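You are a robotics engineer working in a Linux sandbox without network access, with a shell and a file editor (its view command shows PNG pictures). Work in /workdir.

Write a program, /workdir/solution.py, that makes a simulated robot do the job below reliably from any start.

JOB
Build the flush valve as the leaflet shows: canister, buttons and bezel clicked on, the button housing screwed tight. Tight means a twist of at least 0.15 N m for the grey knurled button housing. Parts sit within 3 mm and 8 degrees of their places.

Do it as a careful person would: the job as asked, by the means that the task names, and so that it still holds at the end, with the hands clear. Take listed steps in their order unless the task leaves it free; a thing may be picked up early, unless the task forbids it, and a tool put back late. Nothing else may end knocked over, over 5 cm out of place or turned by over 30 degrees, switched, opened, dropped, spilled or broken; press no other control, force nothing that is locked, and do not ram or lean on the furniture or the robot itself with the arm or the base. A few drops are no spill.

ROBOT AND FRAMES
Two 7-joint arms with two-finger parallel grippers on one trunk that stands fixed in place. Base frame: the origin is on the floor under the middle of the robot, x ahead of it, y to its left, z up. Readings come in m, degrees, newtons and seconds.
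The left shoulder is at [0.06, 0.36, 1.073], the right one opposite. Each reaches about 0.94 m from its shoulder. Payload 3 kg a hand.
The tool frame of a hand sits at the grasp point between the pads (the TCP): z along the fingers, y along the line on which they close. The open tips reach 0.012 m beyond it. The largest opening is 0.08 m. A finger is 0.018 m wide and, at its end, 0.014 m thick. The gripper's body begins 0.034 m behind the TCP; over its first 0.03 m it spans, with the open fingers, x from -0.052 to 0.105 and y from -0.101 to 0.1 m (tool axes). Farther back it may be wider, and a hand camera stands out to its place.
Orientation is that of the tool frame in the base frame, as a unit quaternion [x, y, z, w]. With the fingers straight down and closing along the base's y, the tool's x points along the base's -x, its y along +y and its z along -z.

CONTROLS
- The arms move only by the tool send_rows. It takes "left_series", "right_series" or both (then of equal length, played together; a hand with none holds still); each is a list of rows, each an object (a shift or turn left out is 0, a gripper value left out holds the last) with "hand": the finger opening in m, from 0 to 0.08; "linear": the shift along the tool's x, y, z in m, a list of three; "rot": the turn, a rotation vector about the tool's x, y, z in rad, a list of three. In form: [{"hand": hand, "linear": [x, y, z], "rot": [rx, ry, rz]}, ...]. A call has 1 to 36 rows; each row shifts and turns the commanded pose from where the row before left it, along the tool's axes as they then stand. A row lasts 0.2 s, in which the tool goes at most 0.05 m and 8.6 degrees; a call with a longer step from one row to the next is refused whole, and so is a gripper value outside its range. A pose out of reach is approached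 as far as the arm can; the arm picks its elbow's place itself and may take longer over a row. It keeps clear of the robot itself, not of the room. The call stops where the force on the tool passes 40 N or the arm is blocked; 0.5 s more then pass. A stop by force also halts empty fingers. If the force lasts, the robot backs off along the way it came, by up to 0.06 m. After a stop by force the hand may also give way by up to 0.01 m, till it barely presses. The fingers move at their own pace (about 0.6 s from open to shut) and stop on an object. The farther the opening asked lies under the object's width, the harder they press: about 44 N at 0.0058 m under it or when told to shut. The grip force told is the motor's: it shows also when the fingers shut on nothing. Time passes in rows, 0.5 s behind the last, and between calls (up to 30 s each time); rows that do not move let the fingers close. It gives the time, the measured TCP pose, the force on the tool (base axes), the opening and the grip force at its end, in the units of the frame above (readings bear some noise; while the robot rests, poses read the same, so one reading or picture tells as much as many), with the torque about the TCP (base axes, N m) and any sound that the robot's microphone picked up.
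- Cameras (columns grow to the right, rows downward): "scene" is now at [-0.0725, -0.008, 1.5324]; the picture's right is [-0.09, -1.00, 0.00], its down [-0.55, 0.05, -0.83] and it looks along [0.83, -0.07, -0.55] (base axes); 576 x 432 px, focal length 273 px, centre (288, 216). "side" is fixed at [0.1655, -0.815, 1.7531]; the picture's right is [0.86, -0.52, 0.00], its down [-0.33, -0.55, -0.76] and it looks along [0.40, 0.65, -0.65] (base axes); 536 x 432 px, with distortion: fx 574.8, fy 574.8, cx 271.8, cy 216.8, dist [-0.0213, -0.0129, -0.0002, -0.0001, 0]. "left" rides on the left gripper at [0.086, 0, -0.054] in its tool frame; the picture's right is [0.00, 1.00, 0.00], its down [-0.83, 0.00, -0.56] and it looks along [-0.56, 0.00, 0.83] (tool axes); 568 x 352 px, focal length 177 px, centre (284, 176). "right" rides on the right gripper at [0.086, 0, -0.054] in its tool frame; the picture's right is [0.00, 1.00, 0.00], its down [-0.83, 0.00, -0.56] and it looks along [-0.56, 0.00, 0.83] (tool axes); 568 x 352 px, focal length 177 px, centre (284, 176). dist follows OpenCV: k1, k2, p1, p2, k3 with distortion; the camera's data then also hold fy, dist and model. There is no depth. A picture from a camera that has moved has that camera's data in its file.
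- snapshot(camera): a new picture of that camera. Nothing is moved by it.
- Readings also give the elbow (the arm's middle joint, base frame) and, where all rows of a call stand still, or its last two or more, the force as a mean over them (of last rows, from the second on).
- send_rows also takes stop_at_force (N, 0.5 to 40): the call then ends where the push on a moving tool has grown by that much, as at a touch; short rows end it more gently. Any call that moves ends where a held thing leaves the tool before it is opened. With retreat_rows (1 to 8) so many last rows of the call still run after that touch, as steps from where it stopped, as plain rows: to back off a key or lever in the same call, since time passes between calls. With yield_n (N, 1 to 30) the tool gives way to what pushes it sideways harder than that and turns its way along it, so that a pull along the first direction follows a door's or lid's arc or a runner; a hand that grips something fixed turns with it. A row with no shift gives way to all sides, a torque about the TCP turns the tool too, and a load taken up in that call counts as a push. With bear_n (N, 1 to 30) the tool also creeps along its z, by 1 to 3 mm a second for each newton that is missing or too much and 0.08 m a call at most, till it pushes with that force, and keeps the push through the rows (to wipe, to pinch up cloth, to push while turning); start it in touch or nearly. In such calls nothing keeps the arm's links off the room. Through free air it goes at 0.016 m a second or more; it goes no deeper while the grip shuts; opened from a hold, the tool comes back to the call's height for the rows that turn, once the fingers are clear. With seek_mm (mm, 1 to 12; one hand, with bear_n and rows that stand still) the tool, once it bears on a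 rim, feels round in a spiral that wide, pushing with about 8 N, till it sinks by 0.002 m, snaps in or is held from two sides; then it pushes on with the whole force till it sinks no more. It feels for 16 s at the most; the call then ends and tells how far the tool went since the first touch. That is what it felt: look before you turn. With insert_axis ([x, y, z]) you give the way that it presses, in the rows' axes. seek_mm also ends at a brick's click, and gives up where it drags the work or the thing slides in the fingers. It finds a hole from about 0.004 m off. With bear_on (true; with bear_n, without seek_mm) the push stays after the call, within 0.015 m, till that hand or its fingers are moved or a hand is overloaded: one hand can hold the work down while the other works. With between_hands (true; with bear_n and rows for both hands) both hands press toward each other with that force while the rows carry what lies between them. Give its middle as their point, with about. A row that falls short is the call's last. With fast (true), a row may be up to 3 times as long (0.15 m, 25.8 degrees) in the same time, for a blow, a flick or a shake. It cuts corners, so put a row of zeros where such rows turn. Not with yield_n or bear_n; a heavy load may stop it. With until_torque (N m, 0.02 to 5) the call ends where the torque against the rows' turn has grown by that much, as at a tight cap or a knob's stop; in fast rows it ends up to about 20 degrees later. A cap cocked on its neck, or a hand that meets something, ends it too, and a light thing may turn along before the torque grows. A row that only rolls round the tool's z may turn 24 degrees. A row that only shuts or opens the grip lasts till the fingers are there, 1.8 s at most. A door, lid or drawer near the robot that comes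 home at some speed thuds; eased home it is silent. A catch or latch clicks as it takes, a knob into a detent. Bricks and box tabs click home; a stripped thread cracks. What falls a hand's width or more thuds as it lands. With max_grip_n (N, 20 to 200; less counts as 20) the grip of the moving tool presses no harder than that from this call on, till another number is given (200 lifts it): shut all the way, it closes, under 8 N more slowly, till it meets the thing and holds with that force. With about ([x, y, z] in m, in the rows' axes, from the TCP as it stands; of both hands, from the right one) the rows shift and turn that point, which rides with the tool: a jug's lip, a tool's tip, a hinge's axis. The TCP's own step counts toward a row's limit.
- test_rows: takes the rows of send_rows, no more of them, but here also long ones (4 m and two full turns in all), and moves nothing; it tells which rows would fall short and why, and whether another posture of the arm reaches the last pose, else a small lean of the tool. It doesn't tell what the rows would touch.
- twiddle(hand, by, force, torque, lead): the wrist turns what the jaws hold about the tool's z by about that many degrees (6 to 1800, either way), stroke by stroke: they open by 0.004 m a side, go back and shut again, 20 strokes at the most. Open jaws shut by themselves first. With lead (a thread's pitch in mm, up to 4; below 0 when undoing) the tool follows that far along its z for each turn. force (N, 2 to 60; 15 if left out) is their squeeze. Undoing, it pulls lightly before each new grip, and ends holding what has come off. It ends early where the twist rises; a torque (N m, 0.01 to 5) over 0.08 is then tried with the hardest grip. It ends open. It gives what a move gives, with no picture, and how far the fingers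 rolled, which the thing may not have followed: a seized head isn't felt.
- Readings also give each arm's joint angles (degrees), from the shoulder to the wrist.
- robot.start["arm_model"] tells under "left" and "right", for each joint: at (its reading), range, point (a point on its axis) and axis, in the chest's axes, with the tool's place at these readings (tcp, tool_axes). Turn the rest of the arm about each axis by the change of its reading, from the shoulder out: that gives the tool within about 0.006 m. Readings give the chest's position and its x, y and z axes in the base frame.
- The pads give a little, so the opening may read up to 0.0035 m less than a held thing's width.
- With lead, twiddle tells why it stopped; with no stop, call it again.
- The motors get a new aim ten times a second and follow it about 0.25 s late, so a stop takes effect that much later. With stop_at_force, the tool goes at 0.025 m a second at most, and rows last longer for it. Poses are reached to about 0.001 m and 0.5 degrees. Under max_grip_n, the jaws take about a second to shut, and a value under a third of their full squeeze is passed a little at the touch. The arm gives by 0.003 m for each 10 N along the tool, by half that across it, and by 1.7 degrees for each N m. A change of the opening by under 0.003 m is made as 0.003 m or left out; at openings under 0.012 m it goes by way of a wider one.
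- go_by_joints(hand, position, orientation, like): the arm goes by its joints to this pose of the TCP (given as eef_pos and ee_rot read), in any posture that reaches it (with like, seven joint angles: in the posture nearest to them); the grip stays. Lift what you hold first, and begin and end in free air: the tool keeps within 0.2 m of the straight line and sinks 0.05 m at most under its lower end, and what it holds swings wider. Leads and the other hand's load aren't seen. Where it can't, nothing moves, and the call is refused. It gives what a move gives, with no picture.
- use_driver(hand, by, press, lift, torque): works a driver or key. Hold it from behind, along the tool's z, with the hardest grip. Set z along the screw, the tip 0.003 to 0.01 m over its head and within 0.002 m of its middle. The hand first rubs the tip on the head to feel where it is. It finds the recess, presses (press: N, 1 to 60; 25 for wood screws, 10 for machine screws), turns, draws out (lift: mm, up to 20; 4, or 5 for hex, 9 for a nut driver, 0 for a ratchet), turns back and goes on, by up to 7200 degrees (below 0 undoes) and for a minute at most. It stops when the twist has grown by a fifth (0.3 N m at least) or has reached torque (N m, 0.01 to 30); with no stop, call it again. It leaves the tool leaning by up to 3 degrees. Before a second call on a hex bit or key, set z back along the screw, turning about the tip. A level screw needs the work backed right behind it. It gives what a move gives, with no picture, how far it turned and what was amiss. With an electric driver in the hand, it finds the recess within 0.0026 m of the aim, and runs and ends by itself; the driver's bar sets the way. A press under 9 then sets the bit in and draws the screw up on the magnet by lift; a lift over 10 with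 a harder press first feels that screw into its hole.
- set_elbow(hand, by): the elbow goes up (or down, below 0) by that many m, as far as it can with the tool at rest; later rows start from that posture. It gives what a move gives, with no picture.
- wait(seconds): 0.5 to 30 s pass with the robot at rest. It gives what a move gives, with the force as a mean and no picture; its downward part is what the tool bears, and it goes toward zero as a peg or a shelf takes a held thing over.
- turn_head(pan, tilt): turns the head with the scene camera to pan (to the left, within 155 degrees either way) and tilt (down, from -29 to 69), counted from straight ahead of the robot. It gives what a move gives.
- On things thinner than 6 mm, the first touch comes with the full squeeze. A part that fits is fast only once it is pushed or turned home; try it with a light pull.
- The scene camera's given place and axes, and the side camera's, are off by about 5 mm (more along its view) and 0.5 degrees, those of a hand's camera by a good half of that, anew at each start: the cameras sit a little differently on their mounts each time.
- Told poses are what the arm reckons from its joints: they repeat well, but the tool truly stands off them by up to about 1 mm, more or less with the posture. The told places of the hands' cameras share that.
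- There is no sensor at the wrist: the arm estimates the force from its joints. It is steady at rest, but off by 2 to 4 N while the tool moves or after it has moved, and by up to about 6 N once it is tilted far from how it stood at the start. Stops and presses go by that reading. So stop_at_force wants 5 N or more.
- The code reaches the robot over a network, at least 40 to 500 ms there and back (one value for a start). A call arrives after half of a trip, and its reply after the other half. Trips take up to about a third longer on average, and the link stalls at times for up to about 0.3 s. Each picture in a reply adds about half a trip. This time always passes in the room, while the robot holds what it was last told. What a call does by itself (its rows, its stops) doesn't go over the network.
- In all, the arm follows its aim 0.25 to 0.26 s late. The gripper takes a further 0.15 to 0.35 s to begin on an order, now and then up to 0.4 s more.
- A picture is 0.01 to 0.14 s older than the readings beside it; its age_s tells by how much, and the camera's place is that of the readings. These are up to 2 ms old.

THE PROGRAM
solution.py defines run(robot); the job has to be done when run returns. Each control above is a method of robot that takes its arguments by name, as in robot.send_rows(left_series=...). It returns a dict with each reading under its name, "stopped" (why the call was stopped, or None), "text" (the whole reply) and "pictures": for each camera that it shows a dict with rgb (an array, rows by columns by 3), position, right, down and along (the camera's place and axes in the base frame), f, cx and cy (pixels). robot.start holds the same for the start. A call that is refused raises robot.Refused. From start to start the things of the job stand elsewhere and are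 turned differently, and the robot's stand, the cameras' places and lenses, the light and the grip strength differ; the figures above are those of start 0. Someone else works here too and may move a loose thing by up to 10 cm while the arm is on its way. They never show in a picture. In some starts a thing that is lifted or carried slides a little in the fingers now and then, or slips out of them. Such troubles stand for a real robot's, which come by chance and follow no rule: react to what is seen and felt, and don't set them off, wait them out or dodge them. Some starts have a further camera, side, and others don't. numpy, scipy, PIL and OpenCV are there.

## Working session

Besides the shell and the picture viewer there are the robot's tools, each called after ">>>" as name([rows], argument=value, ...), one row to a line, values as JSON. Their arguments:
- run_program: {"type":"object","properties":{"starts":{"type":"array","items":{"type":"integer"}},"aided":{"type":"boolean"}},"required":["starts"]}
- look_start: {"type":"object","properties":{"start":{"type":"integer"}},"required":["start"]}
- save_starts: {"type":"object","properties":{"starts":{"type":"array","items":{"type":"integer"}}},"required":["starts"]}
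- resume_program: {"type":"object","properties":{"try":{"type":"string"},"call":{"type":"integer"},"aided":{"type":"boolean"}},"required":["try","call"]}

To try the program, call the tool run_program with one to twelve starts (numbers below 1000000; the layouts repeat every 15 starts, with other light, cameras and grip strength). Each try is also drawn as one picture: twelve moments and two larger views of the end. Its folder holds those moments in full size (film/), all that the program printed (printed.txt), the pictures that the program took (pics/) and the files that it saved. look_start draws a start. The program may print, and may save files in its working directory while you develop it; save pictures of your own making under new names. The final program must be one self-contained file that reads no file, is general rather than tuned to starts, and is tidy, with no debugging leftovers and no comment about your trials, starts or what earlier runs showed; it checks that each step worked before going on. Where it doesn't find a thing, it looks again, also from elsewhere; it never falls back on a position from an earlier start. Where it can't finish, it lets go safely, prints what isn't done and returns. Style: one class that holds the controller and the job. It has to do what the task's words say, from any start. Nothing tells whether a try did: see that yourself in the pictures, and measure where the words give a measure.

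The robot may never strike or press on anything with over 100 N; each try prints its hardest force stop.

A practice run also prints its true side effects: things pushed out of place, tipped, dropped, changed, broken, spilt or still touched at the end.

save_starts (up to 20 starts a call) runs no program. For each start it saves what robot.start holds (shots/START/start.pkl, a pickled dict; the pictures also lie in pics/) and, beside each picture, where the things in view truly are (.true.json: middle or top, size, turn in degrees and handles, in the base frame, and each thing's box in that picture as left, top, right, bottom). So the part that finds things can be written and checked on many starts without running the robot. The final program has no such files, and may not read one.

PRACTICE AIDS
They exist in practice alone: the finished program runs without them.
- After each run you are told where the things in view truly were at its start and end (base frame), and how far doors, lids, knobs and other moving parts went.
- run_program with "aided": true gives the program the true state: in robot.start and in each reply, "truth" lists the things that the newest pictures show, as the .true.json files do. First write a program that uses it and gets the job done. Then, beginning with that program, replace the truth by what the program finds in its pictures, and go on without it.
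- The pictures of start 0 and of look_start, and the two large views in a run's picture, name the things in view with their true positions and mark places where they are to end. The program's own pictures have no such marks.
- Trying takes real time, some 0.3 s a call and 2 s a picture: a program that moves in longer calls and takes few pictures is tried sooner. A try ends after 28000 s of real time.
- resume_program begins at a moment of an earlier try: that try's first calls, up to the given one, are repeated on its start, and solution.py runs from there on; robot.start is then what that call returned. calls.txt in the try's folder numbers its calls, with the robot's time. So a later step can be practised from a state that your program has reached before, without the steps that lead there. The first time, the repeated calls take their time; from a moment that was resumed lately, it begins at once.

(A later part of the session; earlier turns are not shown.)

```bash
cd /workdir && cat src/a_head.py
```

```text
"""Builds the dual flush valve of the leaflet with two arms and their hand cameras."""
from collections import namedtuple
from contextlib import suppress
from functools import lru_cache
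from itertools import product
from types import SimpleNamespace

import cv2
import numpy as np
from scipy.spatial.transform import Rotation

MM = 0.001
TABLE = 0.74
UP = np.array([0.0, 0.0, 1.0])
HANDS = ('left', 'right')

# The robot. SENSE is the sign of the last joint's turn when the hand turns left.
SHOULDER = {'left': np.array([0.06, 0.36, 1.073]), 'right': np.array([0.06, -0.36, 1.073])}
SENSE = {'left': 1, 'right': -1}
UPPER_ARM, FOREARM, FOREARM_SKEW, WRIST_BACK, WRIST_SIDE = 0.3265, 0.3925, 0.211, 0.207, 0.088
FINGERS_DOWN = np.diag([-1.0, 1.0, -1.0])
CAMERA_PLACE = np.array([0.086, 0.0, -0.054])
CAMERA_AXES = Rotation.from_matrix([[0, -0.8274, -0.5616], [1, 0, 0], [0, -0.5616, 0.8274]]).as_matrix()

# Parts as upright cylinders in mm: x, y, radius (below 0: a bore), foot, top, and the edges
# that show well in a picture (t: top rim, b: bottom rim, s: the two sides).
SHAPES = {
    'seat': [(0, 0, 46.3, 0, 11.5, 't'), (0, 0, 31.2, 11, 35.3, 'ts'), (0, 0, 7.9, 35, 83, 'ts'),
             (0, 0, 6.1, 83, 84.8, 't'), (58, 0, 19, 0, 50.7, 'ts'), (58, 0, -15.6, 20, 50.7, 't')],
    'washer': [(0, 0, 23, 0, 6, 'tb'), (0, 0, -9, 0, 6, 't')],
    'tube': [(0, 0, 23.3, 0, 3.5, 'tb'), (0, 0, 11.3, 3.5, 104, 'ts'), (0, 0, -9, 0, 104, '')],
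    'float': [(0, 0, 22.5, 0, 31.5, 'tsb'), (0, 0, -12.4, 0, 31.5, 't')],
    'ring': [(0, 0, 18.8, 0, 9.5, 't'), (0, 0, -12.8, 0, 9.5, 't')],
    'canister': [(0, 0, 28.8, 0, 85, 'tsb'), (0, 0, 16.5, 85, 111.5, 'ts'), (0, 0, -12.3, 0, 111.5, 't')],
    'pipe': [(0, 0, 15, 0, 125, 'tsb'), (0, 0, -11.5, 0, 125, 't')],
    'brace': [(-29, 0, 22.6, 0, 10, 't'), (29, 0, 22.6, 0, 10, 't'), (-15, 0, 22.5, 0, 10, ''),
              (0, 0, 22.5, 0, 10, ''), (15, 0, 22.5, 0, 10, ''), (-29, 0, -16.9, 0, 10, 't'),
              (29, 0, -16.9, 0, 10, 't')],
    'housing': [(0, 0, 27.4, 0, 24, 'sb'), (0, 0, 24, 24, 40, 'ts'), (-9.5, 0, -6.8, 25, 40, 't'),
                (13.5, 0, -5.3, 25, 40, 't'), (0, 0, -17, 0, 11, '')],
    'green rod': [(0, 0, 4.7, 0, 30, 'ts')],
    'blue rod': [(0, 0, 6.2, 0, 30, 'ts')],
    'small button': [(0, 0, 8.0, 0, 17.3, 't'), (0, 0, 3, 17, 18, 't')],
    'large button': [(0, 0, 11.4, 0, 17.3, 't'), (0, 0, 4.5, 17, 18, 't')],
    'bezel': [(0, 0, 27.2, 0, 33, 't'), (-9.5, 0, -12.3, 0, 33, 't'), (13.5, 0, -9, 0, 33, 't'),
              (0, 0, -24.3, 0, 15.5, '')],
    'board': [(x, 0, 30, 0, 8, '') for x in range(-75, 76, 25)]
             + [(-70, 0, 6, 8, 28, ''), (-15, 0, 10, 8, 18, ''), (25, 0, 8, 8, 18, ''), (70, 0, 11, 8, 35, '')],
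}
CYLINDERS = {name: np.array([c[:5] for c in shape], float) * MM for name, shape in SHAPES.items()}

# Colours against the table's: the logs of red over green, of blue over green and of the brightness.
COLOURS = {
    'seat': (-0.07, 0.11, 0.1), 'washer': (1.43, -0.16, -1.3), 'tube': (-0.05, 0.11, -1.5),
    'float': (0.03, -1.36, -0.25), 'ring': (-0.07, 0.12, -0.1), 'canister': (-0.75, 0.85, -1.05),
    'pipe': (-0.06, 0.11, 0.1), 'brace': (0.59, -0.85, -0.55), 'housing': (-0.1, 0.19, 0.05),
    'green rod': (-0.85, -0.7, -1.2), 'blue rod': (-0.65, 0.85, -1.05), 'small button': (-0.09, 0.1, -0.1),
    'large button': (-0.08, 0.16, 0.0), 'bezel': (-0.08, 0.11, -0.3),
}
# The parts that come on the board: how far along it, and how high they stand (mm).
ON_BOARD = {'washer': (-70, 18), 'blue rod': (-15, 8), 'green rod': (25, 8), 'pipe': (70, 8)}
# How far the top end dips, in degrees, when a part lies on its side.
DIPS = {'tube': 6.8, 'housing': 11}
CELL = 0.002
# A lead to a lost thing: its score, where it points, and the poses that it gives.
Lead = namedtuple('Lead', 'score place poses')
LIKELY, SURE = 0.52, 0.66
HALF = {'left': np.array([0.75, 0.19, TABLE]), 'right': np.array([0.75, -0.19, TABLE])}

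# The steps of the leaflet, in mm, N and degrees. mate: the part that takes it; place: its foot on that
# part; entry: how far above that place it first meets something; width, grip: the pads' distance and
# least height on it; floor: how far the fingertips may go down; push: the force for threading it on;
# click: the force that clicks it home; symmetry: the turn after which it fits again (0: any).
Step = namedtuple('Step', 'mate place entry width grip floor push click symmetry')
STEPS = {
    'seat': Step(None, (0, 0, 0), 0, 16, 74, 36, 8, 0, 360),
    'washer': Step('seat', (0, 0, 36), 49, 46, 5, -10, 6, 0, 0),
    'tube': Step('seat', (0, 0, 42), 43, 22.6, 92, 0, 10, 0, 0),
    'float': Step('tube', (0, 0, 4), 100, 44.8, 25, 0, 8, 0, 0),
    'ring': Step('tube', (0, 0, 36), 68, 37.2, 0, 0, 7, 0, 0),
    'canister': Step('seat', (0, 0, 36), 110, 33, 102, 85, 12, 28, 0),
    'pipe': Step('seat', (58, 0, 22), 28, 30, 114, 0, 12, 0, 0),
    'brace': Step('canister', (29, 0, 85), 27, 45, 0, 0, 8, 0, 180),
    'housing': Step('canister', (0, 0, 101), 11, 48, 0, 23, 10, 0, 360),
    'green rod': Step('housing', (13.5, 0, 24), 16, 9.5, 29, 0, 8, 0, 0),
    'blue rod': Step('housing', (-9.5, 0, 24), 16, 12.5, 29, 0, 8, 0, 0),
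    'small button': Step('housing', (13.5, 0, 45), 9, 16.5, 0, 0, 11, 14, 0),
    'large button': Step('housing', (-9.5, 0, 45), 9, 24, 0, 0, 11, 14, 0),
    'bezel': Step('housing', (0, 0, 24.5), 38.5, 54.5, 24, 0, 9, 18, 360),
}
PLAY = 0.012
# The housing's thread: the turn until it seats and how far it sinks by that, the rise of the twist that counts
# as tight, and how far the hand turns on while the clamped brace is dragged round against the pipe.
THREAD_TURN, THREAD_LENGTH, TIGHT, BRACE_DRAG = 733, 0.006, 0.4, 13
NUDGES = [r * MM * np.array([np.cos(a), np.sin(a), 0]) for r, count in ((0, 1), (0.7, 4), (1.4, 6))
          for a in np.arange(count) * 2 * np.pi / count + r]


def pose(p, R=None):
    """The 4 x 4 matrix of a place and a turn."""
    T = np.eye(4)
    T[:3, 3] = p
    if R is not None:
        T[:3, :3] = R
    return T


def apply(T, points):
    return np.asarray(points) @ T[:3, :3].T + T[:3, 3]


def invert(T):
    return pose(-T[:3, :3].T @ T[:3, 3], T[:3, :3].T)


def shifted(T, by):
    return pose(T[:3, 3] + by, T[:3, :3])


def turn(rotvec):
    return Rotation.from_rotvec(rotvec).as_matrix()


def yawed(degrees):
    return turn(UP * np.radians(degrees))


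def yaw_of(T):
    return np.degrees(np.arctan2(T[1, 0], T[0, 0]))


def tilt_of(T):
    return np.degrees(np.arccos(np.clip(T[2, 2], -1, 1)))


def heading_along(T):
    """Where the top end of a lying part points."""
    return np.degrees(np.arctan2(T[1, 2], T[0, 2]))


def toppled(T):
    return tilt_of(T) > 45


def askew(T):
    return tilt_of(T) > 5


def leaning(name, T):
    return askew(T) and abs(abs(tilt_of(T) - 90) - DIPS.get(name, 0)) > 8


def spun(things, about, degrees):
    """The things' poses, turned about the upright through a point."""
    return {name: pose(about, yawed(degrees)) @ shifted(T, -about) for name, T in things.items()}


def difference(A, B):
    """How far two poses are apart, a radian counting as 0.1 m."""
    return np.linalg.norm((A - B)[:3, 3]) + 0.1 * Rotation.from_matrix(A[:3, :3] @ B[:3, :3].T).magnitude()


def wrap(degrees, period=360):
    return (degrees + period / 2) % period - period / 2


def hand_axes(heading, pitch=0.0):
    """Fingers down, the camera looking along the heading, the tips leaning that way by pitch."""
    return yawed(heading) @ turn([0, -np.radians(pitch), 0]) @ FINGERS_DOWN


def bearing(hand, p):
    return np.degrees(np.arctan2(p[1] - SHOULDER[hand][1], p[0] - SHOULDER[hand][0]))


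def lean_of(T):
    """The least turn that takes the fingers from straight down to where they point, as a rotation vector."""
    axis = np.cross(T[:3, 2], UP)
    return axis / (np.linalg.norm(axis) + 1e-9) * np.radians(180 - tilt_of(T))


def wrist_roll(hand, T):
    """About what the last joint would read at this tool pose without the lean."""
    across = turn(-lean_of(T)) @ T[:3, 1]
    return wrap(SENSE[hand] * (np.degrees(np.arctan2(-across[0], across[1])) - bearing(hand, T[:3, 3])) + 45) - 45


def heading_of(hand, T):
    """The hand's heading, counted the way round that the last joint permits."""
    return bearing(hand, T[:3, 3]) + SENSE[hand] * wrist_roll(hand, T)


def upright(hand, p, heading, symmetry=360):
    """The tool pose at p with the fingers down, as near to that heading as the last joint permits."""
    roll = wrap(wrist_roll(hand, pose(p, hand_axes(heading))) + 45, symmetry) - 45
    return pose(p, hand_axes(bearing(hand, p) + SENSE[hand] * np.clip(roll, -190, 100)))


def nearest_hand(p):
    """The left hand if it reaches p with ease, else the nearer one."""
    return min(HANDS, key=lambda hand: max(np.linalg.norm((p - SHOULDER[hand])[:2]), 0.77))


def posture(hand, T):
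    """With the elbow up: how far the arm could still stretch, the wrist's place and its three joint angles."""
    fingers = T[:3, 2]
    flange = T[:3, 3] - WRIST_BACK * fingers
    forearm = flange - SHOULDER[hand]
    for _ in range(3):
        side = forearm - (forearm @ fingers) * fingers
        side /= np.linalg.norm(side) + 1e-9
        wrist = flange - WRIST_SIDE * side
        span = np.linalg.norm(wrist - SHOULDER[hand])
        bend = np.arccos(min((FOREARM ** 2 + span ** 2 - UPPER_ARM ** 2) / (2 * FOREARM * span), 1))
        dip = np.arcsin((SHOULDER[hand] - wrist)[2] / span) + bend + FOREARM_SKEW
        out, across, _ = yawed(bearing(hand, wrist)).T
        forearm = np.cos(dip) * out - np.sin(dip) * UP
    hinge = np.cross(side, fingers)
    angles = np.degrees([np.arctan2(np.cross(across, hinge) @ forearm, across @ hinge), np.arccos(forearm @ fingers),
                         SENSE[hand] * np.arctan2(np.cross(T[:3, 1], hinge) @ fingers, T[:3, 1] @ hinge)])
    return SimpleNamespace(spare=UPPER_ARM + FOREARM - span, wrist=wrist, twist=abs(angles[0]), bend=angles[1],
                           roll=wrap(angles[2] + 45) - 45)


def spare_reach(hand, T):
    return posture(hand, T).spare


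def within_reach(hand, T):
    """The pose, drawn toward the shoulder if the arm would be stretched out there."""
    arm = posture(hand, T)
    inward = (SHOULDER[hand] - arm.wrist) * [1, 1, 0]
    return shifted(T, inward / np.linalg.norm(inward) * max(0.005 - arm.spare, 0))


def grid(xs, ys, zs):
    return np.stack(np.meshgrid(xs, ys, zs), -1).reshape(-1, 3)


def table_cells(middle, depth, width):
    """A map of points on the table, reaching that far from the middle along x and y."""
    xs, ys = middle[0] + np.arange(-depth, depth, CELL), middle[1] + np.arange(-width, width, CELL)
    return grid(xs, ys, [TABLE]).reshape(len(ys), len(xs), 3)


def gripper_points(opening):
    """Points on the fingers, the body and the camera, in the tool frame."""
    finger = np.vstack([grid([-9, -3, 3, 9], [0, 7, 14], [12, 3, -6]),
                        grid([-10.5, 0, 10.5], [2, 11, 20], [-15]),
                        grid([-10.5, 0, 10.5], [2, 14, 26], [-26])]) * MM + [0, opening / 2, 0]
    body = np.vstack([grid(np.linspace(-52, 36, 9), np.linspace(-101, 101, 19), [-34]),
                      grid([-52, 36], np.linspace(-101, 101, 11), [-55, -80, -105]),
                      grid(np.linspace(47, 105, 6), np.linspace(-30, 30, 6), [-34]),
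                      grid([105], np.linspace(-30, 30, 5), [-50, -65, -80]),
                      grid([-60, 60], [-45, 0, 45], [-130, -170, -210])]) * MM
    return np.vstack([finger, finger * [1, -1, 1], body])


def inside_gripper(points, opening):
    x, y, z = np.abs(points[..., 0]), np.abs(points[..., 1]) - opening / 2, points[..., 2]
    finger = (x < 0.0115) & (z < 0.0135) & (y > -0.002) & (y < 0.016 + 0.3 * (0.012 - z))
    return finger | ((z < -0.032) & (x < 0.03))


def middle_of(name, T):
    return apply(T, UP * height_of(name) / 2)


def lowest(name, T):
    return apply(T, hull_points(name))[:, 2].min()


def lying_pose(name, p, heading):
    """A part that lies on its side with its middle over p, its top end pointing along the heading."""
    R = yawed(heading) @ turn([0, np.radians(90 + DIPS.get(name, 0)), 0])
    return pose(p - R[:, 2] * [1, 1, 0] * height_of(name) / 2 - UP * lowest(name, pose(np.zeros(3), R)), R)


def jolted(name, T, dice):
    """The pose shifted and turned about the part's foot or middle by chance, and brought down again."""
    shift, *swing = dice.choice([(2, 4, 4), (4, 10, 10), (6, 25, 25), (3, 0, 15), (3, 0, 90)])
    pivot = apply(T, UP * height_of(name) * dice.choice([0, 0.5, 0.5]))
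    moved = pose(pivot + dice.normal(0, shift * MM, 3), turn(dice.normal(0, np.radians(swing)[[0, 0, 1]]))) @ shifted(T, -pivot)
    return shifted(moved, UP * (dice.choice([max(lowest(name, T), TABLE), TABLE]) - lowest(name, moved)))


def apart(name, T, things):
    """Whether a part could be there without overlapping any of the things."""
    p = middle_of(name, T)[:2]
    return all(np.linalg.norm(middle_of(other, W)[:2] - p) > 0.8 * (CYLINDERS[name][0, 2] + CYLINDERS[other][0, 2])
               and np.linalg.norm(apply(W, CYLINDERS[other][:, :3] * [1, 1, 0])[:, :2] - p, axis=1).min() > 0.015
               for other, W in things.items() if other not in (name, 'board'))


def touches(name, points, margin):
    """Whether any of the points, given in the part's frame, comes within the margin of its outside."""
    return any(np.any((np.hypot(points[:, 0] - x, points[:, 1] - y) < r + margin)
                      & (points[:, 2] > foot - margin) & (points[:, 2] < top + margin))
               for x, y, r, foot, top in CYLINDERS[name])


def inside_part(name, points):
    """Which points, given in the part's frame, lie in its material."""
    solid = np.zeros(points.shape[:-1], bool)
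    for x, y, r, foot, top in CYLINDERS[name]:
        within = (points[..., 0] - x) ** 2 + (points[..., 1] - y) ** 2 < (r - 0.15 * MM) ** 2
        slack = 0.05 * MM if r < 0 else -0.05 * MM
        within &= (points[..., 2] > foot - abs(slack)) & (points[..., 2] < top + slack)
        solid = solid | within if r > 0 else solid & ~within
    return solid


def height_of(name):
    return CYLINDERS[name][:, 4].max()


def radius_of(name):
    c = CYLINDERS[name]
    return (np.hypot(c[:, 0], c[:, 1]) + c[:, 2]).max()


@lru_cache
def hull_points(name):
    """Points on the rims of a part, in its frame."""
    a = np.radians(np.arange(0, 360, 30))
    return np.vstack([np.c_[x + r * np.cos(a), y + r * np.sin(a), np.full(12, z)]
                      for x, y, r, foot, top in CYLINDERS[name] if r > 0 for z in (foot, top)])


@lru_cache
def core_points(name):
    """Points spread through the upper half of a part's material, in its frame."""
    across = np.linspace(-1, 1, 25) * radius_of(name)
    points = grid(across, across, np.linspace(0.5, 0.95, 4) * height_of(name))
    points = points[inside_part(name, points)]
    return points[np.linspace(0, len(points) - 1, 80).astype(int)]


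def outline(name, eye, every):
    """Points and tangents of a part's clear edges, or of every edge, as seen from eye, all in the part's frame."""
    points, tangents, outside = [], [], []
    for (x, y, r, foot, top), (*_, edges) in zip(CYLINDERS[name], SHAPES[name]):
        edges = 'tb' + 's' * int(r > 0) if every else edges
        count = int(np.clip(abs(r) / MM * 3.5, 20, 64))
        a = (np.arange(count) + 0.3) * 2 * np.pi / count
        rings = [(a, np.full(count, z), dz) for z, dz, e in ((foot, 1, 'b'), (top, -1, 't')) if e in edges]
        away = np.hypot(eye[0] - x, eye[1] - y)
        if 's' in edges and away > 1.05 * r:
            z = np.linspace(foot, top, int(np.clip((top - foot) / MM / 2, 8, 30)) + 2)[1:-1]
            toward = np.arctan2(eye[1] - y, eye[0] - x)
            rings += [(np.full(len(z), toward + side * np.arccos(r / away)), z, 0) for side in (-1, 1)]
        for a, z, dz in rings:
            radial = np.c_[np.cos(a), np.sin(a), 0 * a]
            points.append(np.c_[x + 0 * z, y + 0 * z, z] + abs(r) * radial)
            tangents.append(np.cross(UP, radial) if dz else np.tile(UP, (len(z), 1)))
            outside.append(points[-1] + (np.sign(r) * radial + dz * UP) * 0.3 * MM)
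    real = ~inside_part(name, np.vstack(outside))
    return np.vstack(points)[real], np.vstack(tangents)[real]


def edge_offsets(image, pixels, normals, window):
    """How far along each normal the best edge within the window lies, and its contrast."""
    s = np.arange(-window - 1, window + 1.01, 0.25)
    along = normals[:, ::-1] * [1, -1]
    profile = 0
    for side in (-1, 0, 1):
        at = (pixels[:, None] + normals[:, None] * s[:, None] + side * along[:, None]).astype(np.float32)
        profile = profile + cv2.remap(image, at[..., 0], at[..., 1], cv2.INTER_CUBIC) / 3
    slope, s = np.linalg.norm(profile[:, 4:] - profile[:, :-4], axis=2), s[2:-2]
    peaks = slope[:, 1:-1] * ((slope[:, 1:-1] >= slope[:, :-2]) & (slope[:, 1:-1] > slope[:, 2:]))
    i = np.arange(len(pixels))
    j = (np.sqrt(peaks) * np.exp(-(s[1:-1] / window) ** 2)).argmax(1) + 1
    a, b, c = slope[i, j - 1], slope[i, j], slope[i, j + 1]
    return s[j] + np.clip(0.125 * (a - c) / np.minimum(a - 2 * b + c, -1e-6), -0.25, 0.25), peaks[i, j - 1]


def edge_strength(image):
    """Near 1 on a clear edge and near 0 on a plain surface."""
    slope = sum(cv2.Sobel(image, -1, *order) ** 2 for order in ((1, 0), (0, 1))).sum(2) / 64
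    return slope / (slope + 36)


def ring_support(field, radius):
    """For each cell of an edge field: how well edges follow a circle round it, and how much of that is seen."""
    cells = int(radius / CELL) + 3
    x, y = np.meshgrid(*[np.arange(-cells, cells + 1)] * 2)
    ring = np.exp(-(np.hypot(x, y) - radius / CELL) ** 2)
    angle = 2 * np.arctan2(y, x)
    cosine, sine, seen = (cv2.filter2D(layer, -1, np.float32(ring * wave / ring.sum()))
                          for layer, wave in zip(field, (np.cos(angle), np.sin(angle), 1)))
    return cosine + sine, seen


def side_view(name, heading):
    """A filter for the outline of a lying part from above: positive on its ends, negative on its sides."""
    cells = int(np.hypot(height_of(name) / 2, radius_of(name)) / CELL) + 4
    x, y = np.meshgrid(*[np.arange(-cells, cells + 1) * CELL] * 2)
    along, across = np.moveaxis(np.stack([x, y], -1) @ yawed(heading)[:2, :2], -1, 0)
    along, across, lines = along + height_of(name) / 2, np.abs(across), 0
    for _, _, r, foot, top in CYLINDERS[name][CYLINDERS[name][:, 2] > 0]:
        lines = lines - np.exp(-((across - 1.06 * r) / (CELL + 0.05 * r)) ** 2) * ((along > foot) & (along < top))
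        lines = lines + sum(np.exp(-((along - end) / (CELL + 0.1 * r)) ** 2) for end in (foot, top)) * (across < r) / 2
    return np.float32(lines / np.abs(lines).sum())


def peaks_of(scores, count):
    """The best local peaks in a stack of score maps, as (score, layer, row, column)."""
    best = cv2.GaussianBlur(scores.max(0), (0, 0), 1)
    cells = np.argwhere((best == cv2.dilate(best, np.ones((7, 7)))) & (best > 0.1))
    return sorted(((best[i, j], scores[:, i, j].argmax(), i, j) for i, j in cells), reverse=True)[:count]
```

```bash
cd /workdir && cat src/b_robot.py
```

```text
class Trouble(Exception):
    """A step did not work."""


class ValveBuilder:
    def __init__(self, robot):
        self.robot = robot
        self.reading = dict(robot.start)
        self.snaps = self.pops = 0
        self.aim = {hand: self.read_pose(hand) for hand in HANDS}
        self.offset = {hand: np.zeros(3) for hand in HANDS}
        self.mount = {hand: pose(CAMERA_PLACE, CAMERA_AXES) for hand in HANDS}
        self.held = {hand: None for hand in HANDS}
        self.world = {}
        self.leaflet = None
        self.built = []
        self.lost = {}
        self.home = None
        self.turned = 0.0
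        self.drag = BRACE_DRAG
        self.attempt = 0
        self.dice = np.random.default_rng(0)

    # ------------------------------------------------------------------ moving

    def call(self, control, **arguments):
        """Uses a control, counts the clicks that are heard, and notices when a part leaves the fingers."""
        try:
            reply = getattr(self.robot, control)(**arguments)
        except self.robot.Refused as refusal:
            raise Trouble(f'{control} was refused: {refusal}') from None
        self.reading.update(reply)
        self.note(control, arguments, reply)
        heard = reply.get('heard') or ''
        self.snaps, self.pops = self.snaps + heard.count('snap'), self.pops + heard.count('pop')
        for hand, held in self.held.items():
            if held and (self.opening(hand) < held.width - 0.006 or 'left the tool' in (reply['stopped'] or '')):
                self.aim[hand], self.held[hand] = self.read_pose(hand), None
                self.world[held.name] = self.tool(hand) @ held.pose
                raise self.missing(held.name, f'the {held.name} slipped out of the fingers')
        return reply

    def missing(self, name, why):
        """Notes that a part has to be looked for, and gives the trouble to raise."""
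        if name in self.built:
            self.lost['seat'] = self.world['seat'][:3, 3]
        else:
            self.lost[name] = middle_of(name, self.world.pop(name))
        return Trouble(why)

    def read_pose(self, hand):
        R = Rotation.from_quat(self.reading[hand + '_ee_rot']).as_matrix()
        return pose(self.reading[hand + '_eef_pos'], R)

    def tool(self, hand):
        """The measured tool pose, in the frame that this hand's camera reports in."""
        return shifted(self.read_pose(hand), self.offset[hand])

    def opening(self, hand):
        return self.reading[hand + '_gripper_width']

    def push(self, hand):
        """The upward force on the tool."""
        return self.reading[hand + '_contact_force'][2]

    def path(self, hand, start, goal, step):
        """Evenly spaced poses from start to goal, the wrist going round the way that it can."""
        first, last = heading_of(hand, start), heading_of(hand, goal)
        lean, swing, shift = lean_of(start), lean_of(goal) - lean_of(start), goal[:3, 3] - start[:3, 3]
        angle = abs(last - first) + np.degrees(np.linalg.norm(swing))
        count = int(max(1, np.ceil(np.linalg.norm(shift) / step), np.ceil(angle / 8)))
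        return [pose(start[:3, 3] + s * shift, turn(lean + s * swing) @ hand_axes(first + s * (last - first)))
                for s in np.arange(1, count + 1) / count]

    def move(self, hand, *goals, step=0.04, opening=None, rest=1, **options):
        """Takes the tool through the goals on straight lines. Returns why it stopped, or None."""
        poses = [self.aim[hand]]
        for goal in goals:
            poses += self.path(hand, poses[-1], shifted(goal, -self.offset[hand]), step)
            poses += poses[-1:]
        poses = poses[:-1] + poses[-1:] * rest
        poses[1:] = [within_reach(hand, T) for T in poses[1:]]
        rows = []
        for before, after in zip(poses, poses[1:]):
            change = invert(before) @ after
            rows.append({'linear': change[:3, 3].tolist(),
                         'rot': Rotation.from_matrix(change[:3, :3]).as_rotvec().tolist()})
        if opening is not None:
            rows[0]['hand'] = float(opening)
        for first in range(0, len(rows), 36):
            stopped = self.call('send_rows', **{hand + '_series': rows[first:first + 36]}, **options)['stopped']
            if stopped:
                self.aim[hand] = self.read_pose(hand)
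                return stopped
        miss = invert(poses[-1]) @ self.read_pose(hand)
        shift, swing = miss[:3, 3], Rotation.from_matrix(miss[:3, :3]).as_rotvec()
        size = np.linalg.norm(shift) + 0.1 * np.linalg.norm(swing)
        trust = 0.5 if size < 0.0015 else 1.0
        self.aim[hand] = poses[-1] @ pose(trust * shift, turn(trust * swing))
        return 'it fell short' if size > 0.012 else None

    def go(self, hand, *goals, **options):
        """A move through free air."""
        stopped = self.move(hand, *goals, **options)
        if stopped:
            raise Trouble(f'the {hand} arm stopped: {stopped}')

    def aimed(self, hand):
        return shifted(self.aim[hand], self.offset[hand])

    def set_fingers(self, hand, opening, **options):
        self.call('send_rows', **{hand + '_series': [{'hand': float(np.clip(opening, 0, 0.08))}, {}, {}]}, **options)

    def clearance(self, points, skip=()):
        """The least gap between these points and the known things, each as a column on the table."""
        gap = 1.0
        for name, T in self.world.items():
            if name in skip or np.linalg.norm(points[:, :2] - T[:2, 3], axis=1).min() > 0.15:
                continue
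            for x, y, r, foot, top in CYLINDERS[name]:
                if r > 0:
                    ends = apply(T, [[x, y, foot], [x, y, top]])
                    for end in np.linspace(*ends, 8) + UP * r if askew(T) else ends[1:]:
                        side = np.linalg.norm(points[:, :2] - end[:2], axis=1) - r
                        over = points[:, 2] - end[2]
                        outside = np.hypot(np.maximum(side, 0), np.maximum(over, 0))
                        gap = min(gap, np.where(outside > 0, outside, np.maximum(side, over)).min())
        return min(gap, self.leaflet_gap(points))

    def leaflet_gap(self, points):
        """The least gap between these points and the leaflet, which leans back on its stand."""
        if self.leaflet is None:
            return 1.0
        x, y, z = apply(invert(self.leaflet), points).T
        return np.maximum.reduce([np.abs(y) - 0.213, 0.342 * z - 0.94 * x, z - 0.265]).min() - 0.005

    def bulk(self, hand, opening=None):
        """Points of the gripper and of what it holds, in the tool frame."""
        points = gripper_points(self.opening(hand) if opening is None else opening)
        held = self.held[hand]
        return np.vstack([points, apply(held.pose, hull_points(held.name))]) if held else points

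    def travel(self, hand, goal, opening=None, rest=1):
        """Goes to the goal by way of a height that clears everything between."""
        start = self.aimed(hand)
        points = self.bulk(hand) if opening is None else np.vstack([self.bulk(hand), self.bulk(hand, opening)])

        def room(T):
            return min(self.clearance(apply(T, points)), apply(T, points)[:, 2].min() - TABLE + 0.004)

        def free(a, b, margin):
            return all(room(T) > margin for T in self.path(hand, a, b, 0.015))

        ends, step = min(room(start), room(goal)), 0.02 if self.held[hand] else 0.04
        if ends > 0.004 and free(start, goal, min(0.015, ends - 0.001)):
            return self.go(hand, goal, step=step, opening=opening, rest=rest)
        for z in np.arange(max(start[2, 3], goal[2, 3]), 1.15, 0.015):
            over = [shifted(T, UP * (z - T[2, 3])) for T in (start, goal)]
            if free(*over, 0.015):
                return self.go(hand, *over, goal, step=step, opening=opening, rest=rest)
        raise Trouble(f'no free way for the {hand} arm')

    def park(self, hand):
        p = SHOULDER[hand] + [0.48, 0.06 * SENSE[hand], -0.08]
        if np.linalg.norm(self.aimed(hand)[:3, 3] - p) > 0.01:
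            self.travel(hand, pose(p, hand_axes(bearing(hand, p))), rest=0)

    # ------------------------------------------------------------------ seeing

    def snap(self, hand):
        picture = self.call('snapshot', camera=hand)['pictures'][hand]
        axes = Rotation.from_matrix(np.array([picture[k] for k in ('right', 'down', 'along')]).T).as_matrix()
        tool = pose(picture['position'], axes) @ invert(pose(CAMERA_PLACE, CAMERA_AXES))
        self.offset[hand] += 0.6 * (tool[:3, 3] - self.tool(hand)[:3, 3])
        view = SimpleNamespace(hand=hand, tool=tool, f=picture['f'], centre=np.array([picture['cx'], picture['cy']]) - 0.5,
                               image=cv2.GaussianBlur(picture['rgb'].astype(np.float32), (0, 0), 0.6))
        view.strength, view.depth = edge_strength(view.image), self.gripper_depth(view, self.opening(hand))
        return view

    def gripper_depth(self, view, opening):
        """For each pixel, how far the camera can see before the gripper is in the way."""
        rows, columns = view.image.shape[:2]
        rays = grid(np.arange(2, columns, 4), np.arange(2, rows, 4), [view.f]) - [*view.centre, 0]
        depths = np.arange(0.02, 0.14, 0.002)
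        hits = np.array([inside_gripper(apply(self.mount[view.hand], rays * d / view.f), opening) for d in depths]).T
        depth = np.where(hits.any(1), depths[hits.argmax(1)], 9).reshape(len(range(2, rows, 4)), -1)
        return cv2.erode(cv2.resize(np.float32(depth), (columns, rows), interpolation=cv2.INTER_NEAREST), None)

    def camera(self, view):
        return view.tool @ self.mount[view.hand]

    def project(self, view, points):
        q = apply(invert(self.camera(view)), points)
        return q[..., :2] / np.maximum(q[..., 2:], 1e-3) * view.f + view.centre

    def in_picture(self, view, points):
        """Which points are in the picture and not behind the gripper."""
        pixels = self.project(view, points)
        size = np.array(view.depth.shape[::-1])
        at = np.clip(pixels, 0, size - 1).round().astype(int)
        camera = self.camera(view)
        return (np.all((pixels > 4) & (pixels < size - 5), axis=-1)
                & ((points - camera[:3, 3]) @ camera[:3, 2] < view.depth[at[..., 1], at[..., 0]]))

    def in_sight(self, view, points, things):
        """Which points are in the picture with none of the things before them."""
        seen = self.in_picture(view, points)
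        rays = self.camera(view)[:3, 3] - points
        length = np.linalg.norm(rays, axis=1, keepdims=True)
        steps = np.r_[np.arange(0.7, 8, 0.9), np.arange(8, 40, 2), np.arange(40, 200, 4)] * MM
        trail = points[:, None] + np.minimum(steps / length, 1)[..., None] * rays[:, None]
        for name, T in things.items():
            middle = middle_of(name, T) - points
            along = np.clip((middle * rays).sum(1, keepdims=True) / length ** 2, 0, 1)
            near = seen & (np.linalg.norm(middle - along * rays, axis=1) < radius_of(name) + height_of(name) / 2)
            if near.any():
                seen[near] = ~inside_part(name, apply(invert(T), trail[near])).any(1)
        return seen

    def things_in(self, view):
        held = self.held[view.hand]
        return {**self.world, held.name: view.tool @ held.pose} if held else dict(self.world)

    def edges_of(self, view, name, placed, in_hand=False):
        """The points and tangents of a placed part's edges that this view shows, in the part's frame."""
        T = placed[name]
        points, tangents = outline(name, apply(invert(T), self.camera(view)[:3, 3]), in_hand or askew(T))
        seen = self.in_sight(view, apply(T, points), {**self.things_in(view), **placed})
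        return points[seen], tangents[seen]

    def match(self, view, T, edges, window):
        """For each edge point: its place, its miss in pixels, the contrast, and pixels per m of shift."""
        points = apply(T, edges[0])
        pixels = self.project(view, points)
        tangents = self.project(view, apply(T, edges[0] + 1e-4 * edges[1])) - pixels
        normals = tangents[:, ::-1] * [1, -1] / (np.linalg.norm(tangents, axis=1, keepdims=True) + 1e-9)
        miss, contrast = edge_offsets(view.image, pixels, normals, window)
        camera = self.camera(view)
        depth = (points - camera[:3, 3]) @ camera[:3, 2]
        slope = np.c_[normals * view.f, -(normals * (pixels - view.centre)).sum(1)] / depth[:, None]
        return points, miss, contrast, slope @ camera[:3, :3].T

    @staticmethod
    def weights(miss, contrast, window):
        return np.clip((contrast - 3) / 15, 0, 1) / (1 + (miss / max(0.35, window / 4)) ** 2) ** 2

    def fit(self, things, views, spread, windows=(5, 3, 2, 1.5, 1.5), in_hand=False):
        """Moves the things as one onto their edges in the views; in_hand: poses are in the tool frame.

        spread: how far off they may be along (mm) and about (degrees) the frame's x, y, z.
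        Returns their new poses and the share of their edges that were found there."""
        prior = np.diag(1 / (np.array(spread, float) * np.repeat([MM, np.pi / 180], 3) + 1e-7) ** 2)
        frames = [view.tool if in_hand else np.eye(4) for view in views]
        pivot = np.mean([middle_of(name, T) for name, T in things.items()], axis=0)
        motion, moved, edges, found, total = np.zeros(6), things, {}, 0, 0
        for round_, window in enumerate(windows):
            normal, pull, found, total = prior.copy(), -prior @ motion, 0, 0
            for k, (view, frame) in enumerate(zip(views, frames)):
                placed = {name: frame @ T for name, T in moved.items()}
                for name, T in placed.items():
                    if round_ % 2 == 0:
                        edges[k, name] = self.edges_of(view, name, placed, in_hand)
                    if len(edges[k, name][0]):
                        points, miss, contrast, slope = self.match(view, T, edges[k, name], window)
                        lever = np.cross(points - apply(frame, pivot + motion[:3]), slope)
                        jacobian = np.c_[slope @ frame[:3, :3], lever @ frame[:3, :3]]
                        weighted = jacobian.T * self.weights(miss, contrast, window)
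                        normal, pull = normal + weighted @ jacobian, pull + weighted @ miss
                        found += ((np.abs(miss) < 0.7) & (contrast > 5)).sum()
                        total += len(miss)
            motion += np.linalg.solve(normal, pull)
            change = pose(pivot + motion[:3], turn(motion[3:])) @ pose(-pivot)
            moved = {name: change @ T for name, T in things.items()}
        return moved, found / max(total, 20)

    def calibrate(self, hand, views, names, windows=(4, 3, 2, 1.5, 1.5)):
        """Refines the camera's mount together with the places of the named parts."""
        count = 6 + 3 * len(names)
        prior = np.diag(1 / np.r_[[5 * MM] * 3, [0.008] * 3, [3 * MM, 3 * MM, 0.05] * len(names)] ** 2)
        for window in windows:
            normal, pull = prior.copy(), np.zeros(count)
            for k, name in enumerate(names):
                T = self.world[name]
                for view in views:
                    edge = self.edges_of(view, name, {name: T})
                    if len(edge[0]):
                        points, miss, contrast, slope = self.match(view, T, edge, window)
                        jacobian = np.zeros((len(miss), count))
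                        jacobian[:, :3] = -slope @ view.tool[:3, :3]
                        jacobian[:, 3:6] = -np.cross(points - self.camera(view)[:3, 3], slope) @ view.tool[:3, :3]
                        jacobian[:, 6 + 3 * k:9 + 3 * k] = np.c_[slope[:, :2], np.cross(points - T[:3, 3], slope)[:, 2]]
                        weighted = jacobian.T * self.weights(miss, contrast, window)
                        normal, pull = normal + weighted @ jacobian, pull + weighted @ miss
            change = np.linalg.solve(normal, pull)
            mount = self.mount[hand]
            self.mount[hand] = pose(mount[:3, 3] + change[:3], turn(change[3:6]) @ mount[:3, :3])
            for name, (dx, dy, angle) in zip(names, change[6:].reshape(-1, 3)):
                T = self.world[name]
                self.world[name] = pose(T[:3, 3] + [dx, dy, 0], turn(UP * angle) @ T[:3, :3])
```

```bash
cd /workdir && cat src/b_search.py
```

```text
    # ------------------------------------------------------------------ finding

    def edge_field(self, view, plane):
        """The picture's edges laid on a level map, as doubled angles, and the weight of each cell."""
        corner = apply(invert(self.camera(view)), plane[0, 0])
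        lens = np.array([[view.f, 0, view.centre[0]], [0, view.f, view.centre[1]], [0, 0, 1]])
        warp = lens @ np.c_[self.camera(view)[:2, :3].T * CELL, corner]
        flat, strength, depth = (
            cv2.warpPerspective(layer, warp, plane.shape[1::-1], flags=cv2.INTER_LINEAR | cv2.WARP_INVERSE_MAP)
            for layer in (view.image, view.strength, view.depth))
        gx, gy = (cv2.Sobel(flat, -1, *order) for order in ((1, 0), (0, 1)))
        cosine, sine = (cv2.transform(layer, np.ones((1, 3))) for layer in (gx * gx - gy * gy, 2 * gx * gy))
        weight = self.nearness(view, plane) * cv2.erode(np.float32(depth > 1), None)
        strength *= weight / (np.hypot(cosine, sine) + 1e-6)
        return cosine * strength, sine * strength, weight

    def nearness(self, view, points):
        """A weight that falls off with the distance from the camera."""
        rays = np.float32(points - self.camera(view)[:3, 3])
        return np.clip((0.45 - np.sqrt(np.einsum('...i,...i', rays, rays))) / 0.2, 0, 1)

    def colours_at(self, views, points):
        """The log colours that the views show at rows of points, and their weights."""
        logs = np.log([10 + cv2.remap(view.image, np.float32(self.project(view, points)), None, cv2.INTER_LINEAR)
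                       for view in views])
        weights = np.array([self.nearness(view, points) * self.in_picture(view, points) for view in views])
        return logs @ np.float32([[1, 0, 1 / 3], [-1, -1, 1 / 3], [0, 1, 1 / 3]]), weights

    def circle_peaks(self, name, foot, views, ground):
        """The poses on the ground, raised by foot, at which the views show something like a part's top rims."""
        rims = np.array([c for c, shape in zip(CYLINDERS[name], SHAPES[name]) if 't' in shape[-1]])
        shares = np.sqrt(np.abs(rims[:, 2])) / np.sqrt(np.abs(rims[:, 2])).sum()
        yaws = np.arange(0, STEPS[name].symmetry or 1, 10)
        scores, seen = np.zeros((len(yaws), *ground.shape[:2]), np.float32), 0.5
        for view in views:
            fields, supports = {top: self.edge_field(view, ground + UP * (foot + top)) for top in set(rims[:, 4])}, []
            for (x, y, r, _, top), share in zip(rims, shares):
                support, weight = ring_support(fields[top], abs(r))
                supports.append(support * float(share))
                seen = seen + weight * share
            for score, yaw in zip(scores, yaws):
                steps = -np.round(rims[:, :2] @ yawed(yaw)[:2, :2].T / CELL).astype(int)
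                score += cv2.dilate(sum(np.roll(s, tuple(by), (1, 0)) for s, by in zip(supports, steps)), None)
        return [(score, pose(ground[i, j] + UP * foot, yawed(yaws[k])))
                for score, k, i, j in peaks_of(scores / seen, 100)]

    def line_peaks(self, name, foot, views, ground):
        """The poses on the ground, raised by foot, at which the views show something like a lying part."""
        axis = middle_of(name, lying_pose(name, UP * foot, 0))
        cosine, sine, weight = sum(np.array(self.edge_field(view, ground + axis)) for view in views)
        headings = np.arange(0, 360, 6)
        scores = np.array([cv2.filter2D(np.float32((cosine * np.cos(a) + sine * np.sin(a)) / (weight + 0.5)), -1,
                                        side_view(name, heading))
                           for heading, a in zip(headings, np.radians(2 * headings))])
        return [(score, lying_pose(name, ground[i, j] + UP * foot, headings[k]))
                for score, k, i, j in peaks_of(scores, 100)]

    def likeness(self, name, poses, views, middle):
        """For each pose, how well the colours that the views show there suit the part, from 0 to 1."""
        colours, weights = self.colours_at(views, table_cells(middle, 0.25, 0.25)[::5, ::5])
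        table = np.median(colours[weights > 0.2], axis=0)
        colours, weights = self.colours_at(views, np.array([apply(T, core_points(name)) for T in poses]))
        alike = np.exp(-(((colours - table - COLOURS[name]) / [0.45, 0.45, 1.0]) ** 2).sum(-1))
        return np.sqrt((alike * weights).sum((0, 2)) / (weights.sum((0, 2)) + 1))

    def search(self, name, views, middle, size, foot, lying=False):
        """Candidates (score, pose), the best first, for a part within size of a place and at that height."""
        peaks = (self.line_peaks if lying else self.circle_peaks)(name, foot, views, table_cells(middle, size, size))
        peaks = [(score, T) for score, T in peaks if self.leaflet_gap(middle_of(name, T)[None]) > 0.005]
        alike = self.likeness(name, [T for _, T in peaks], views, middle) if peaks else []
        return sorted(((score * share, T) for (score, T), share in zip(peaks, alike)), key=lambda peak: -peak[0])

    @staticmethod
    def assign(candidates):
        """The best poses for the parts at which none overlaps another."""
        options = [(0.0, {})]
        for name, peaks in candidates.items():
            best = sorted((peak for peak in peaks if peak[0] > 0.15), key=lambda peak: -peak[0])[:8]
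            options += [(total + score, {**chosen, name: T}) for total, chosen in options for score, T in best
                        if apart(name, T, chosen)]
            options = sorted(options, key=lambda option: -option[0])[:60]
        return options[0][1]

    def find_leaflet(self, views):
        """The middle of the leaflet's lower front edge, with x pointing behind it."""
        ground = table_cells((0.98, 0), 0.2, 0.5)
        cosine, sine, weight = sum(np.array(self.edge_field(view, ground)) for view in views)
        x, y = np.meshgrid(np.arange(-0.12, 0.121, CELL), np.arange(-0.22, 0.221, CELL))
        options = []
        for yaw in np.radians(np.arange(-30, 31, 1.5)):
            across, along = x * np.cos(yaw) + y * np.sin(yaw), y * np.cos(yaw) - x * np.sin(yaw)
            line = np.float32(np.exp(-(across / 0.004) ** 2) * (np.abs(along) < 0.21))
            field = (cosine * np.cos(2 * yaw) + sine * np.sin(2 * yaw)) / (weight + 0.3)
            support = cv2.filter2D(field, -1, line / line.sum(), borderType=cv2.BORDER_CONSTANT)
            options.append((support.max(), pose(ground.reshape(-1, 3)[support.argmax()], turn(UP * yaw))))
        self.log('leaflet', max(o[0] for o in options))
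        return max(options, key=lambda option: option[0])[1]

    def find_board(self):
        """The board's pose, from the parts that stand on it."""
        names = [name for name in ON_BOARD if name in self.world and self.world[name][2, 3] > TABLE + 0.004]
        if len(names) > 1:
            along, middle = np.polyfit([ON_BOARD[name][0] * MM for name in names],
                                       [self.world[name][:2, 3] for name in names], 1)
            self.world['board'] = pose([*middle, TABLE], turn(UP * np.arctan2(along[1], along[0])))

    def survey_views(self, hand, rise):
        """Pictures of this hand's half of the table, the wrist going round on two spots."""
        views = []
        for x, y, z, rolls in ((0.62, 0.28, 0.205, [0]), (0.67, 0.18, 0.18, [-180, -90, 0, 90]),
                               (0.76, 0.1, 0.19, [10]), (0.79, 0.27, 0.2, [90, 0, -90, -180])):
            p = np.array([x - rise, y * SENSE[hand], TABLE + z + rise])
            for roll in rolls:
                self.travel(hand, pose(p, hand_axes(bearing(hand, p) + SENSE[hand] * roll)), 0.08, rest=2)
                views.append(self.snap(hand))
        self.park(hand)
        return views

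    def survey(self, rise):
        """Looks over the whole table for the parts and trues up the cameras on them."""
        for hand in HANDS:
            self.park(hand)
        views = {hand: self.survey_views(hand, rise) for hand in HANDS}
        for windows in ((8, 8, 6, 6, 4, 4, 3, 2), (4, 3, 3, 2, 2, 1.5, 1.5)):
            self.leaflet = self.find_leaflet(views['left'] + views['right'])
            candidates = {name: [peak for hand in HANDS for peak in self.search(
                name, views[hand], HALF[hand], 0.29, ON_BOARD.get(name, (0, 0))[1] * MM)] for name in STEPS}
            self.world = self.assign(candidates)
            self.report(candidates, self.world)
            for hand in HANDS:
                near = [name for name, T in self.world.items() if T[1, 3] * SENSE[hand] > -0.05]
                self.calibrate(hand, views[hand], near, windows)
        self.find_board()

    def look_around(self, near):
        """Pictures from over a place, the wrist going round."""
        hand, other = sorted(HANDS, key=lambda hand: np.linalg.norm(near - SHOULDER[hand]))
        self.park(other)
        p, views = np.array([np.clip(near[0] + 0.02, 0.55, 0.8), near[1], TABLE + 0.19]), []
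        p[:2] += (SHOULDER[hand] - p)[:2] * max(1 - 0.74 / np.linalg.norm((SHOULDER[hand] - p)[:2]), 0)
        for roll in (0, 90, -90, -180):
            T = pose(p, hand_axes(bearing(hand, p) + SENSE[hand] * roll))
            while self.clearance(apply(T, self.bulk(hand, 0.08))) < 0.012 and T[2, 3] < TABLE + 0.24:
                T = shifted(T, UP * 0.01)
            self.travel(hand, T, 0.08, rest=2)
            views.append(self.snap(hand))
        return views

    def closest(self, views, place):
        """Of the views that show a place, the four nearest to it."""
        return sorted((view for view in views if self.in_picture(view, place[None])[0] and self.nearness(view, place) > 0.1),
                      key=lambda view: -self.nearness(view, place))[:4]

    def weigh(self, name, views, T):
        """Fits a part from a rough pose, and scores the outcome by its edges and its colour."""
        place, free = middle_of(name, T), askew(T)
        views = self.closest(views, place)
        if len(views) < 2:
            return Lead(0.0, place, {name: T})
        found, share = self.fit({name: T}, views, (6, 6, 0.3 + 3 * free, 8 * free, 8 * free, 12), (9, 6, 4, 3, 2, 1.5))
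        T = found[name] if free else pose([*found[name][:2, 3], T[2, 3]], yawed(yaw_of(found[name])))
        points = apply(T, hull_points(name))
        odds = (lowest(name, T) > TABLE - 0.003 and self.leaflet_gap(middle_of(name, T)[None]) > 0.005
                and (apart(name, T, self.world) or self.near_goal(name, T)))
        if leaning(name, T):
            odds *= 0.9 if self.clearance(np.vstack([points, (points + points[::-1]) / 2]), [name]) < 0.01 else 0.7
        return Lead(odds * share * self.likeness(name, [T], views, place)[0], middle_of(name, T), {name: T})

    def locate(self, name, views, middle, size):
        """The best lead that the views give to a part that stands, lies, leans or has fallen onto the valve."""
        def best(foot, lying):
            peaks = self.search(name, views, middle, size, foot * MM, lying)
            return [T for _, T in peaks if apart(name, T, self.world)][:3]

        if name in self.built:
            return self.locate_valve(views, middle, size)
        poses = [T for foot in {0, ON_BOARD.get(name, (0, 0))[1]} for T in best(foot, False)]
        if height_of(name) > 0.015:
            for T in best(0, True):
                poses += [T, lying_pose(name, middle_of(name, T) * [1, 1, 0] + UP * TABLE, heading_along(T) + 180)]
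        if name == list(STEPS)[len(self.built)]:
            poses += [shifted(self.goal(name), UP * z) for z in np.linspace(0, min(STEPS[name].entry, 12), 3) * MM]
        leads = [self.weigh(name, views, T) for T in poses] + [Lead(0.0, middle, {name: pose(middle)})]
        for trial in range(200):
            leads.sort(key=lambda lead: -lead.score)
            if leads[0].score > SURE:
                break
            k = trial % min(len(leads), 6 - trial // 40)
            lead = self.weigh(name, views, jolted(name, leads[k].poses[name], self.dice))
            while lead.score > leads[k].score:
                leads[k], lead = lead, self.weigh(name, views, lead.poses[name])
        self.log('   leads', trial, *['%.2f %s;' % (l.score, ps(l.poses[name])) for l in leads[:3]])
        return max(leads, key=lambda lead: lead.score)

    def locate_valve(self, views, middle, size):
        """The best lead that the views give to the valve, shifted or turned as a whole."""
        seat, leads = self.world['seat'], []
        places = [pose(seat[:3, 3], yawed(by) @ seat[:3, :3]) for by in range(-36, 13, 12)]
        for _, T in self.search('seat', views, middle, size, 0)[:4]:
            places += [T, pose(T[:3, 3], seat[:3, :3])]
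        for T in places:
            found, share = self.fit({name: T @ invert(seat) @ self.world[name] for name in self.built},
                                    self.closest(views, T[:3, 3] + UP * 0.03), (5, 5, 0, 0, 0, 8), (8, 5, 3, 2, 1.5, 1.5))
            leads.append(Lead(share, found['seat'][:3, 3], found))
        return max(leads, key=lambda lead: lead.score)

    def review(self, name, near):
        """Looks round a place for a part, and for its neighbours that have gone too. Returns the lead to the part."""
        views = self.look_around(near)
        gone = {other: T for other, T in self.world.items() if other in STEPS and other not in self.built
                and np.linalg.norm((T[:3, 3] - near)[:2]) < 0.14 and self.weigh(other, views, T).score < 0.35}
        for other in gone:
            del self.world[other]
        for other, T in gone.items():
            lead = self.locate(other, views, T[:3, 3], 0.12)
            self.log('note neighbour', other, '%.2f' % lead.score, lead.place * 1000)
            self.world.update(lead.poses if lead.score > LIKELY else {other: T})
        if set(gone) & set(ON_BOARD):
            self.find_board()
        return self.locate(name, views, near, 0.17)

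    def find_again(self, name, near):
        """Looks for a part round about where it was last, and then wherever a look over the table points to."""
        for hand in (None, *sorted(HANDS, key=lambda hand: np.linalg.norm(near - SHOULDER[hand]))):
            if hand:
                self.park(HANDS[hand == 'left'])
                near = self.locate(name, self.survey_views(hand, 0.04), HALF[hand], 0.29).place
            for _ in range(2):
                lead = self.review(name, near)
                if lead.score > LIKELY - 0.025 * self.attempt:
                    return self.world.update(lead.poses)
                near, before = lead.place, near
                if np.linalg.norm((near - before)[:2]) < 0.04:
                    break
        raise Trouble(f'the {name} is not to be found')
```

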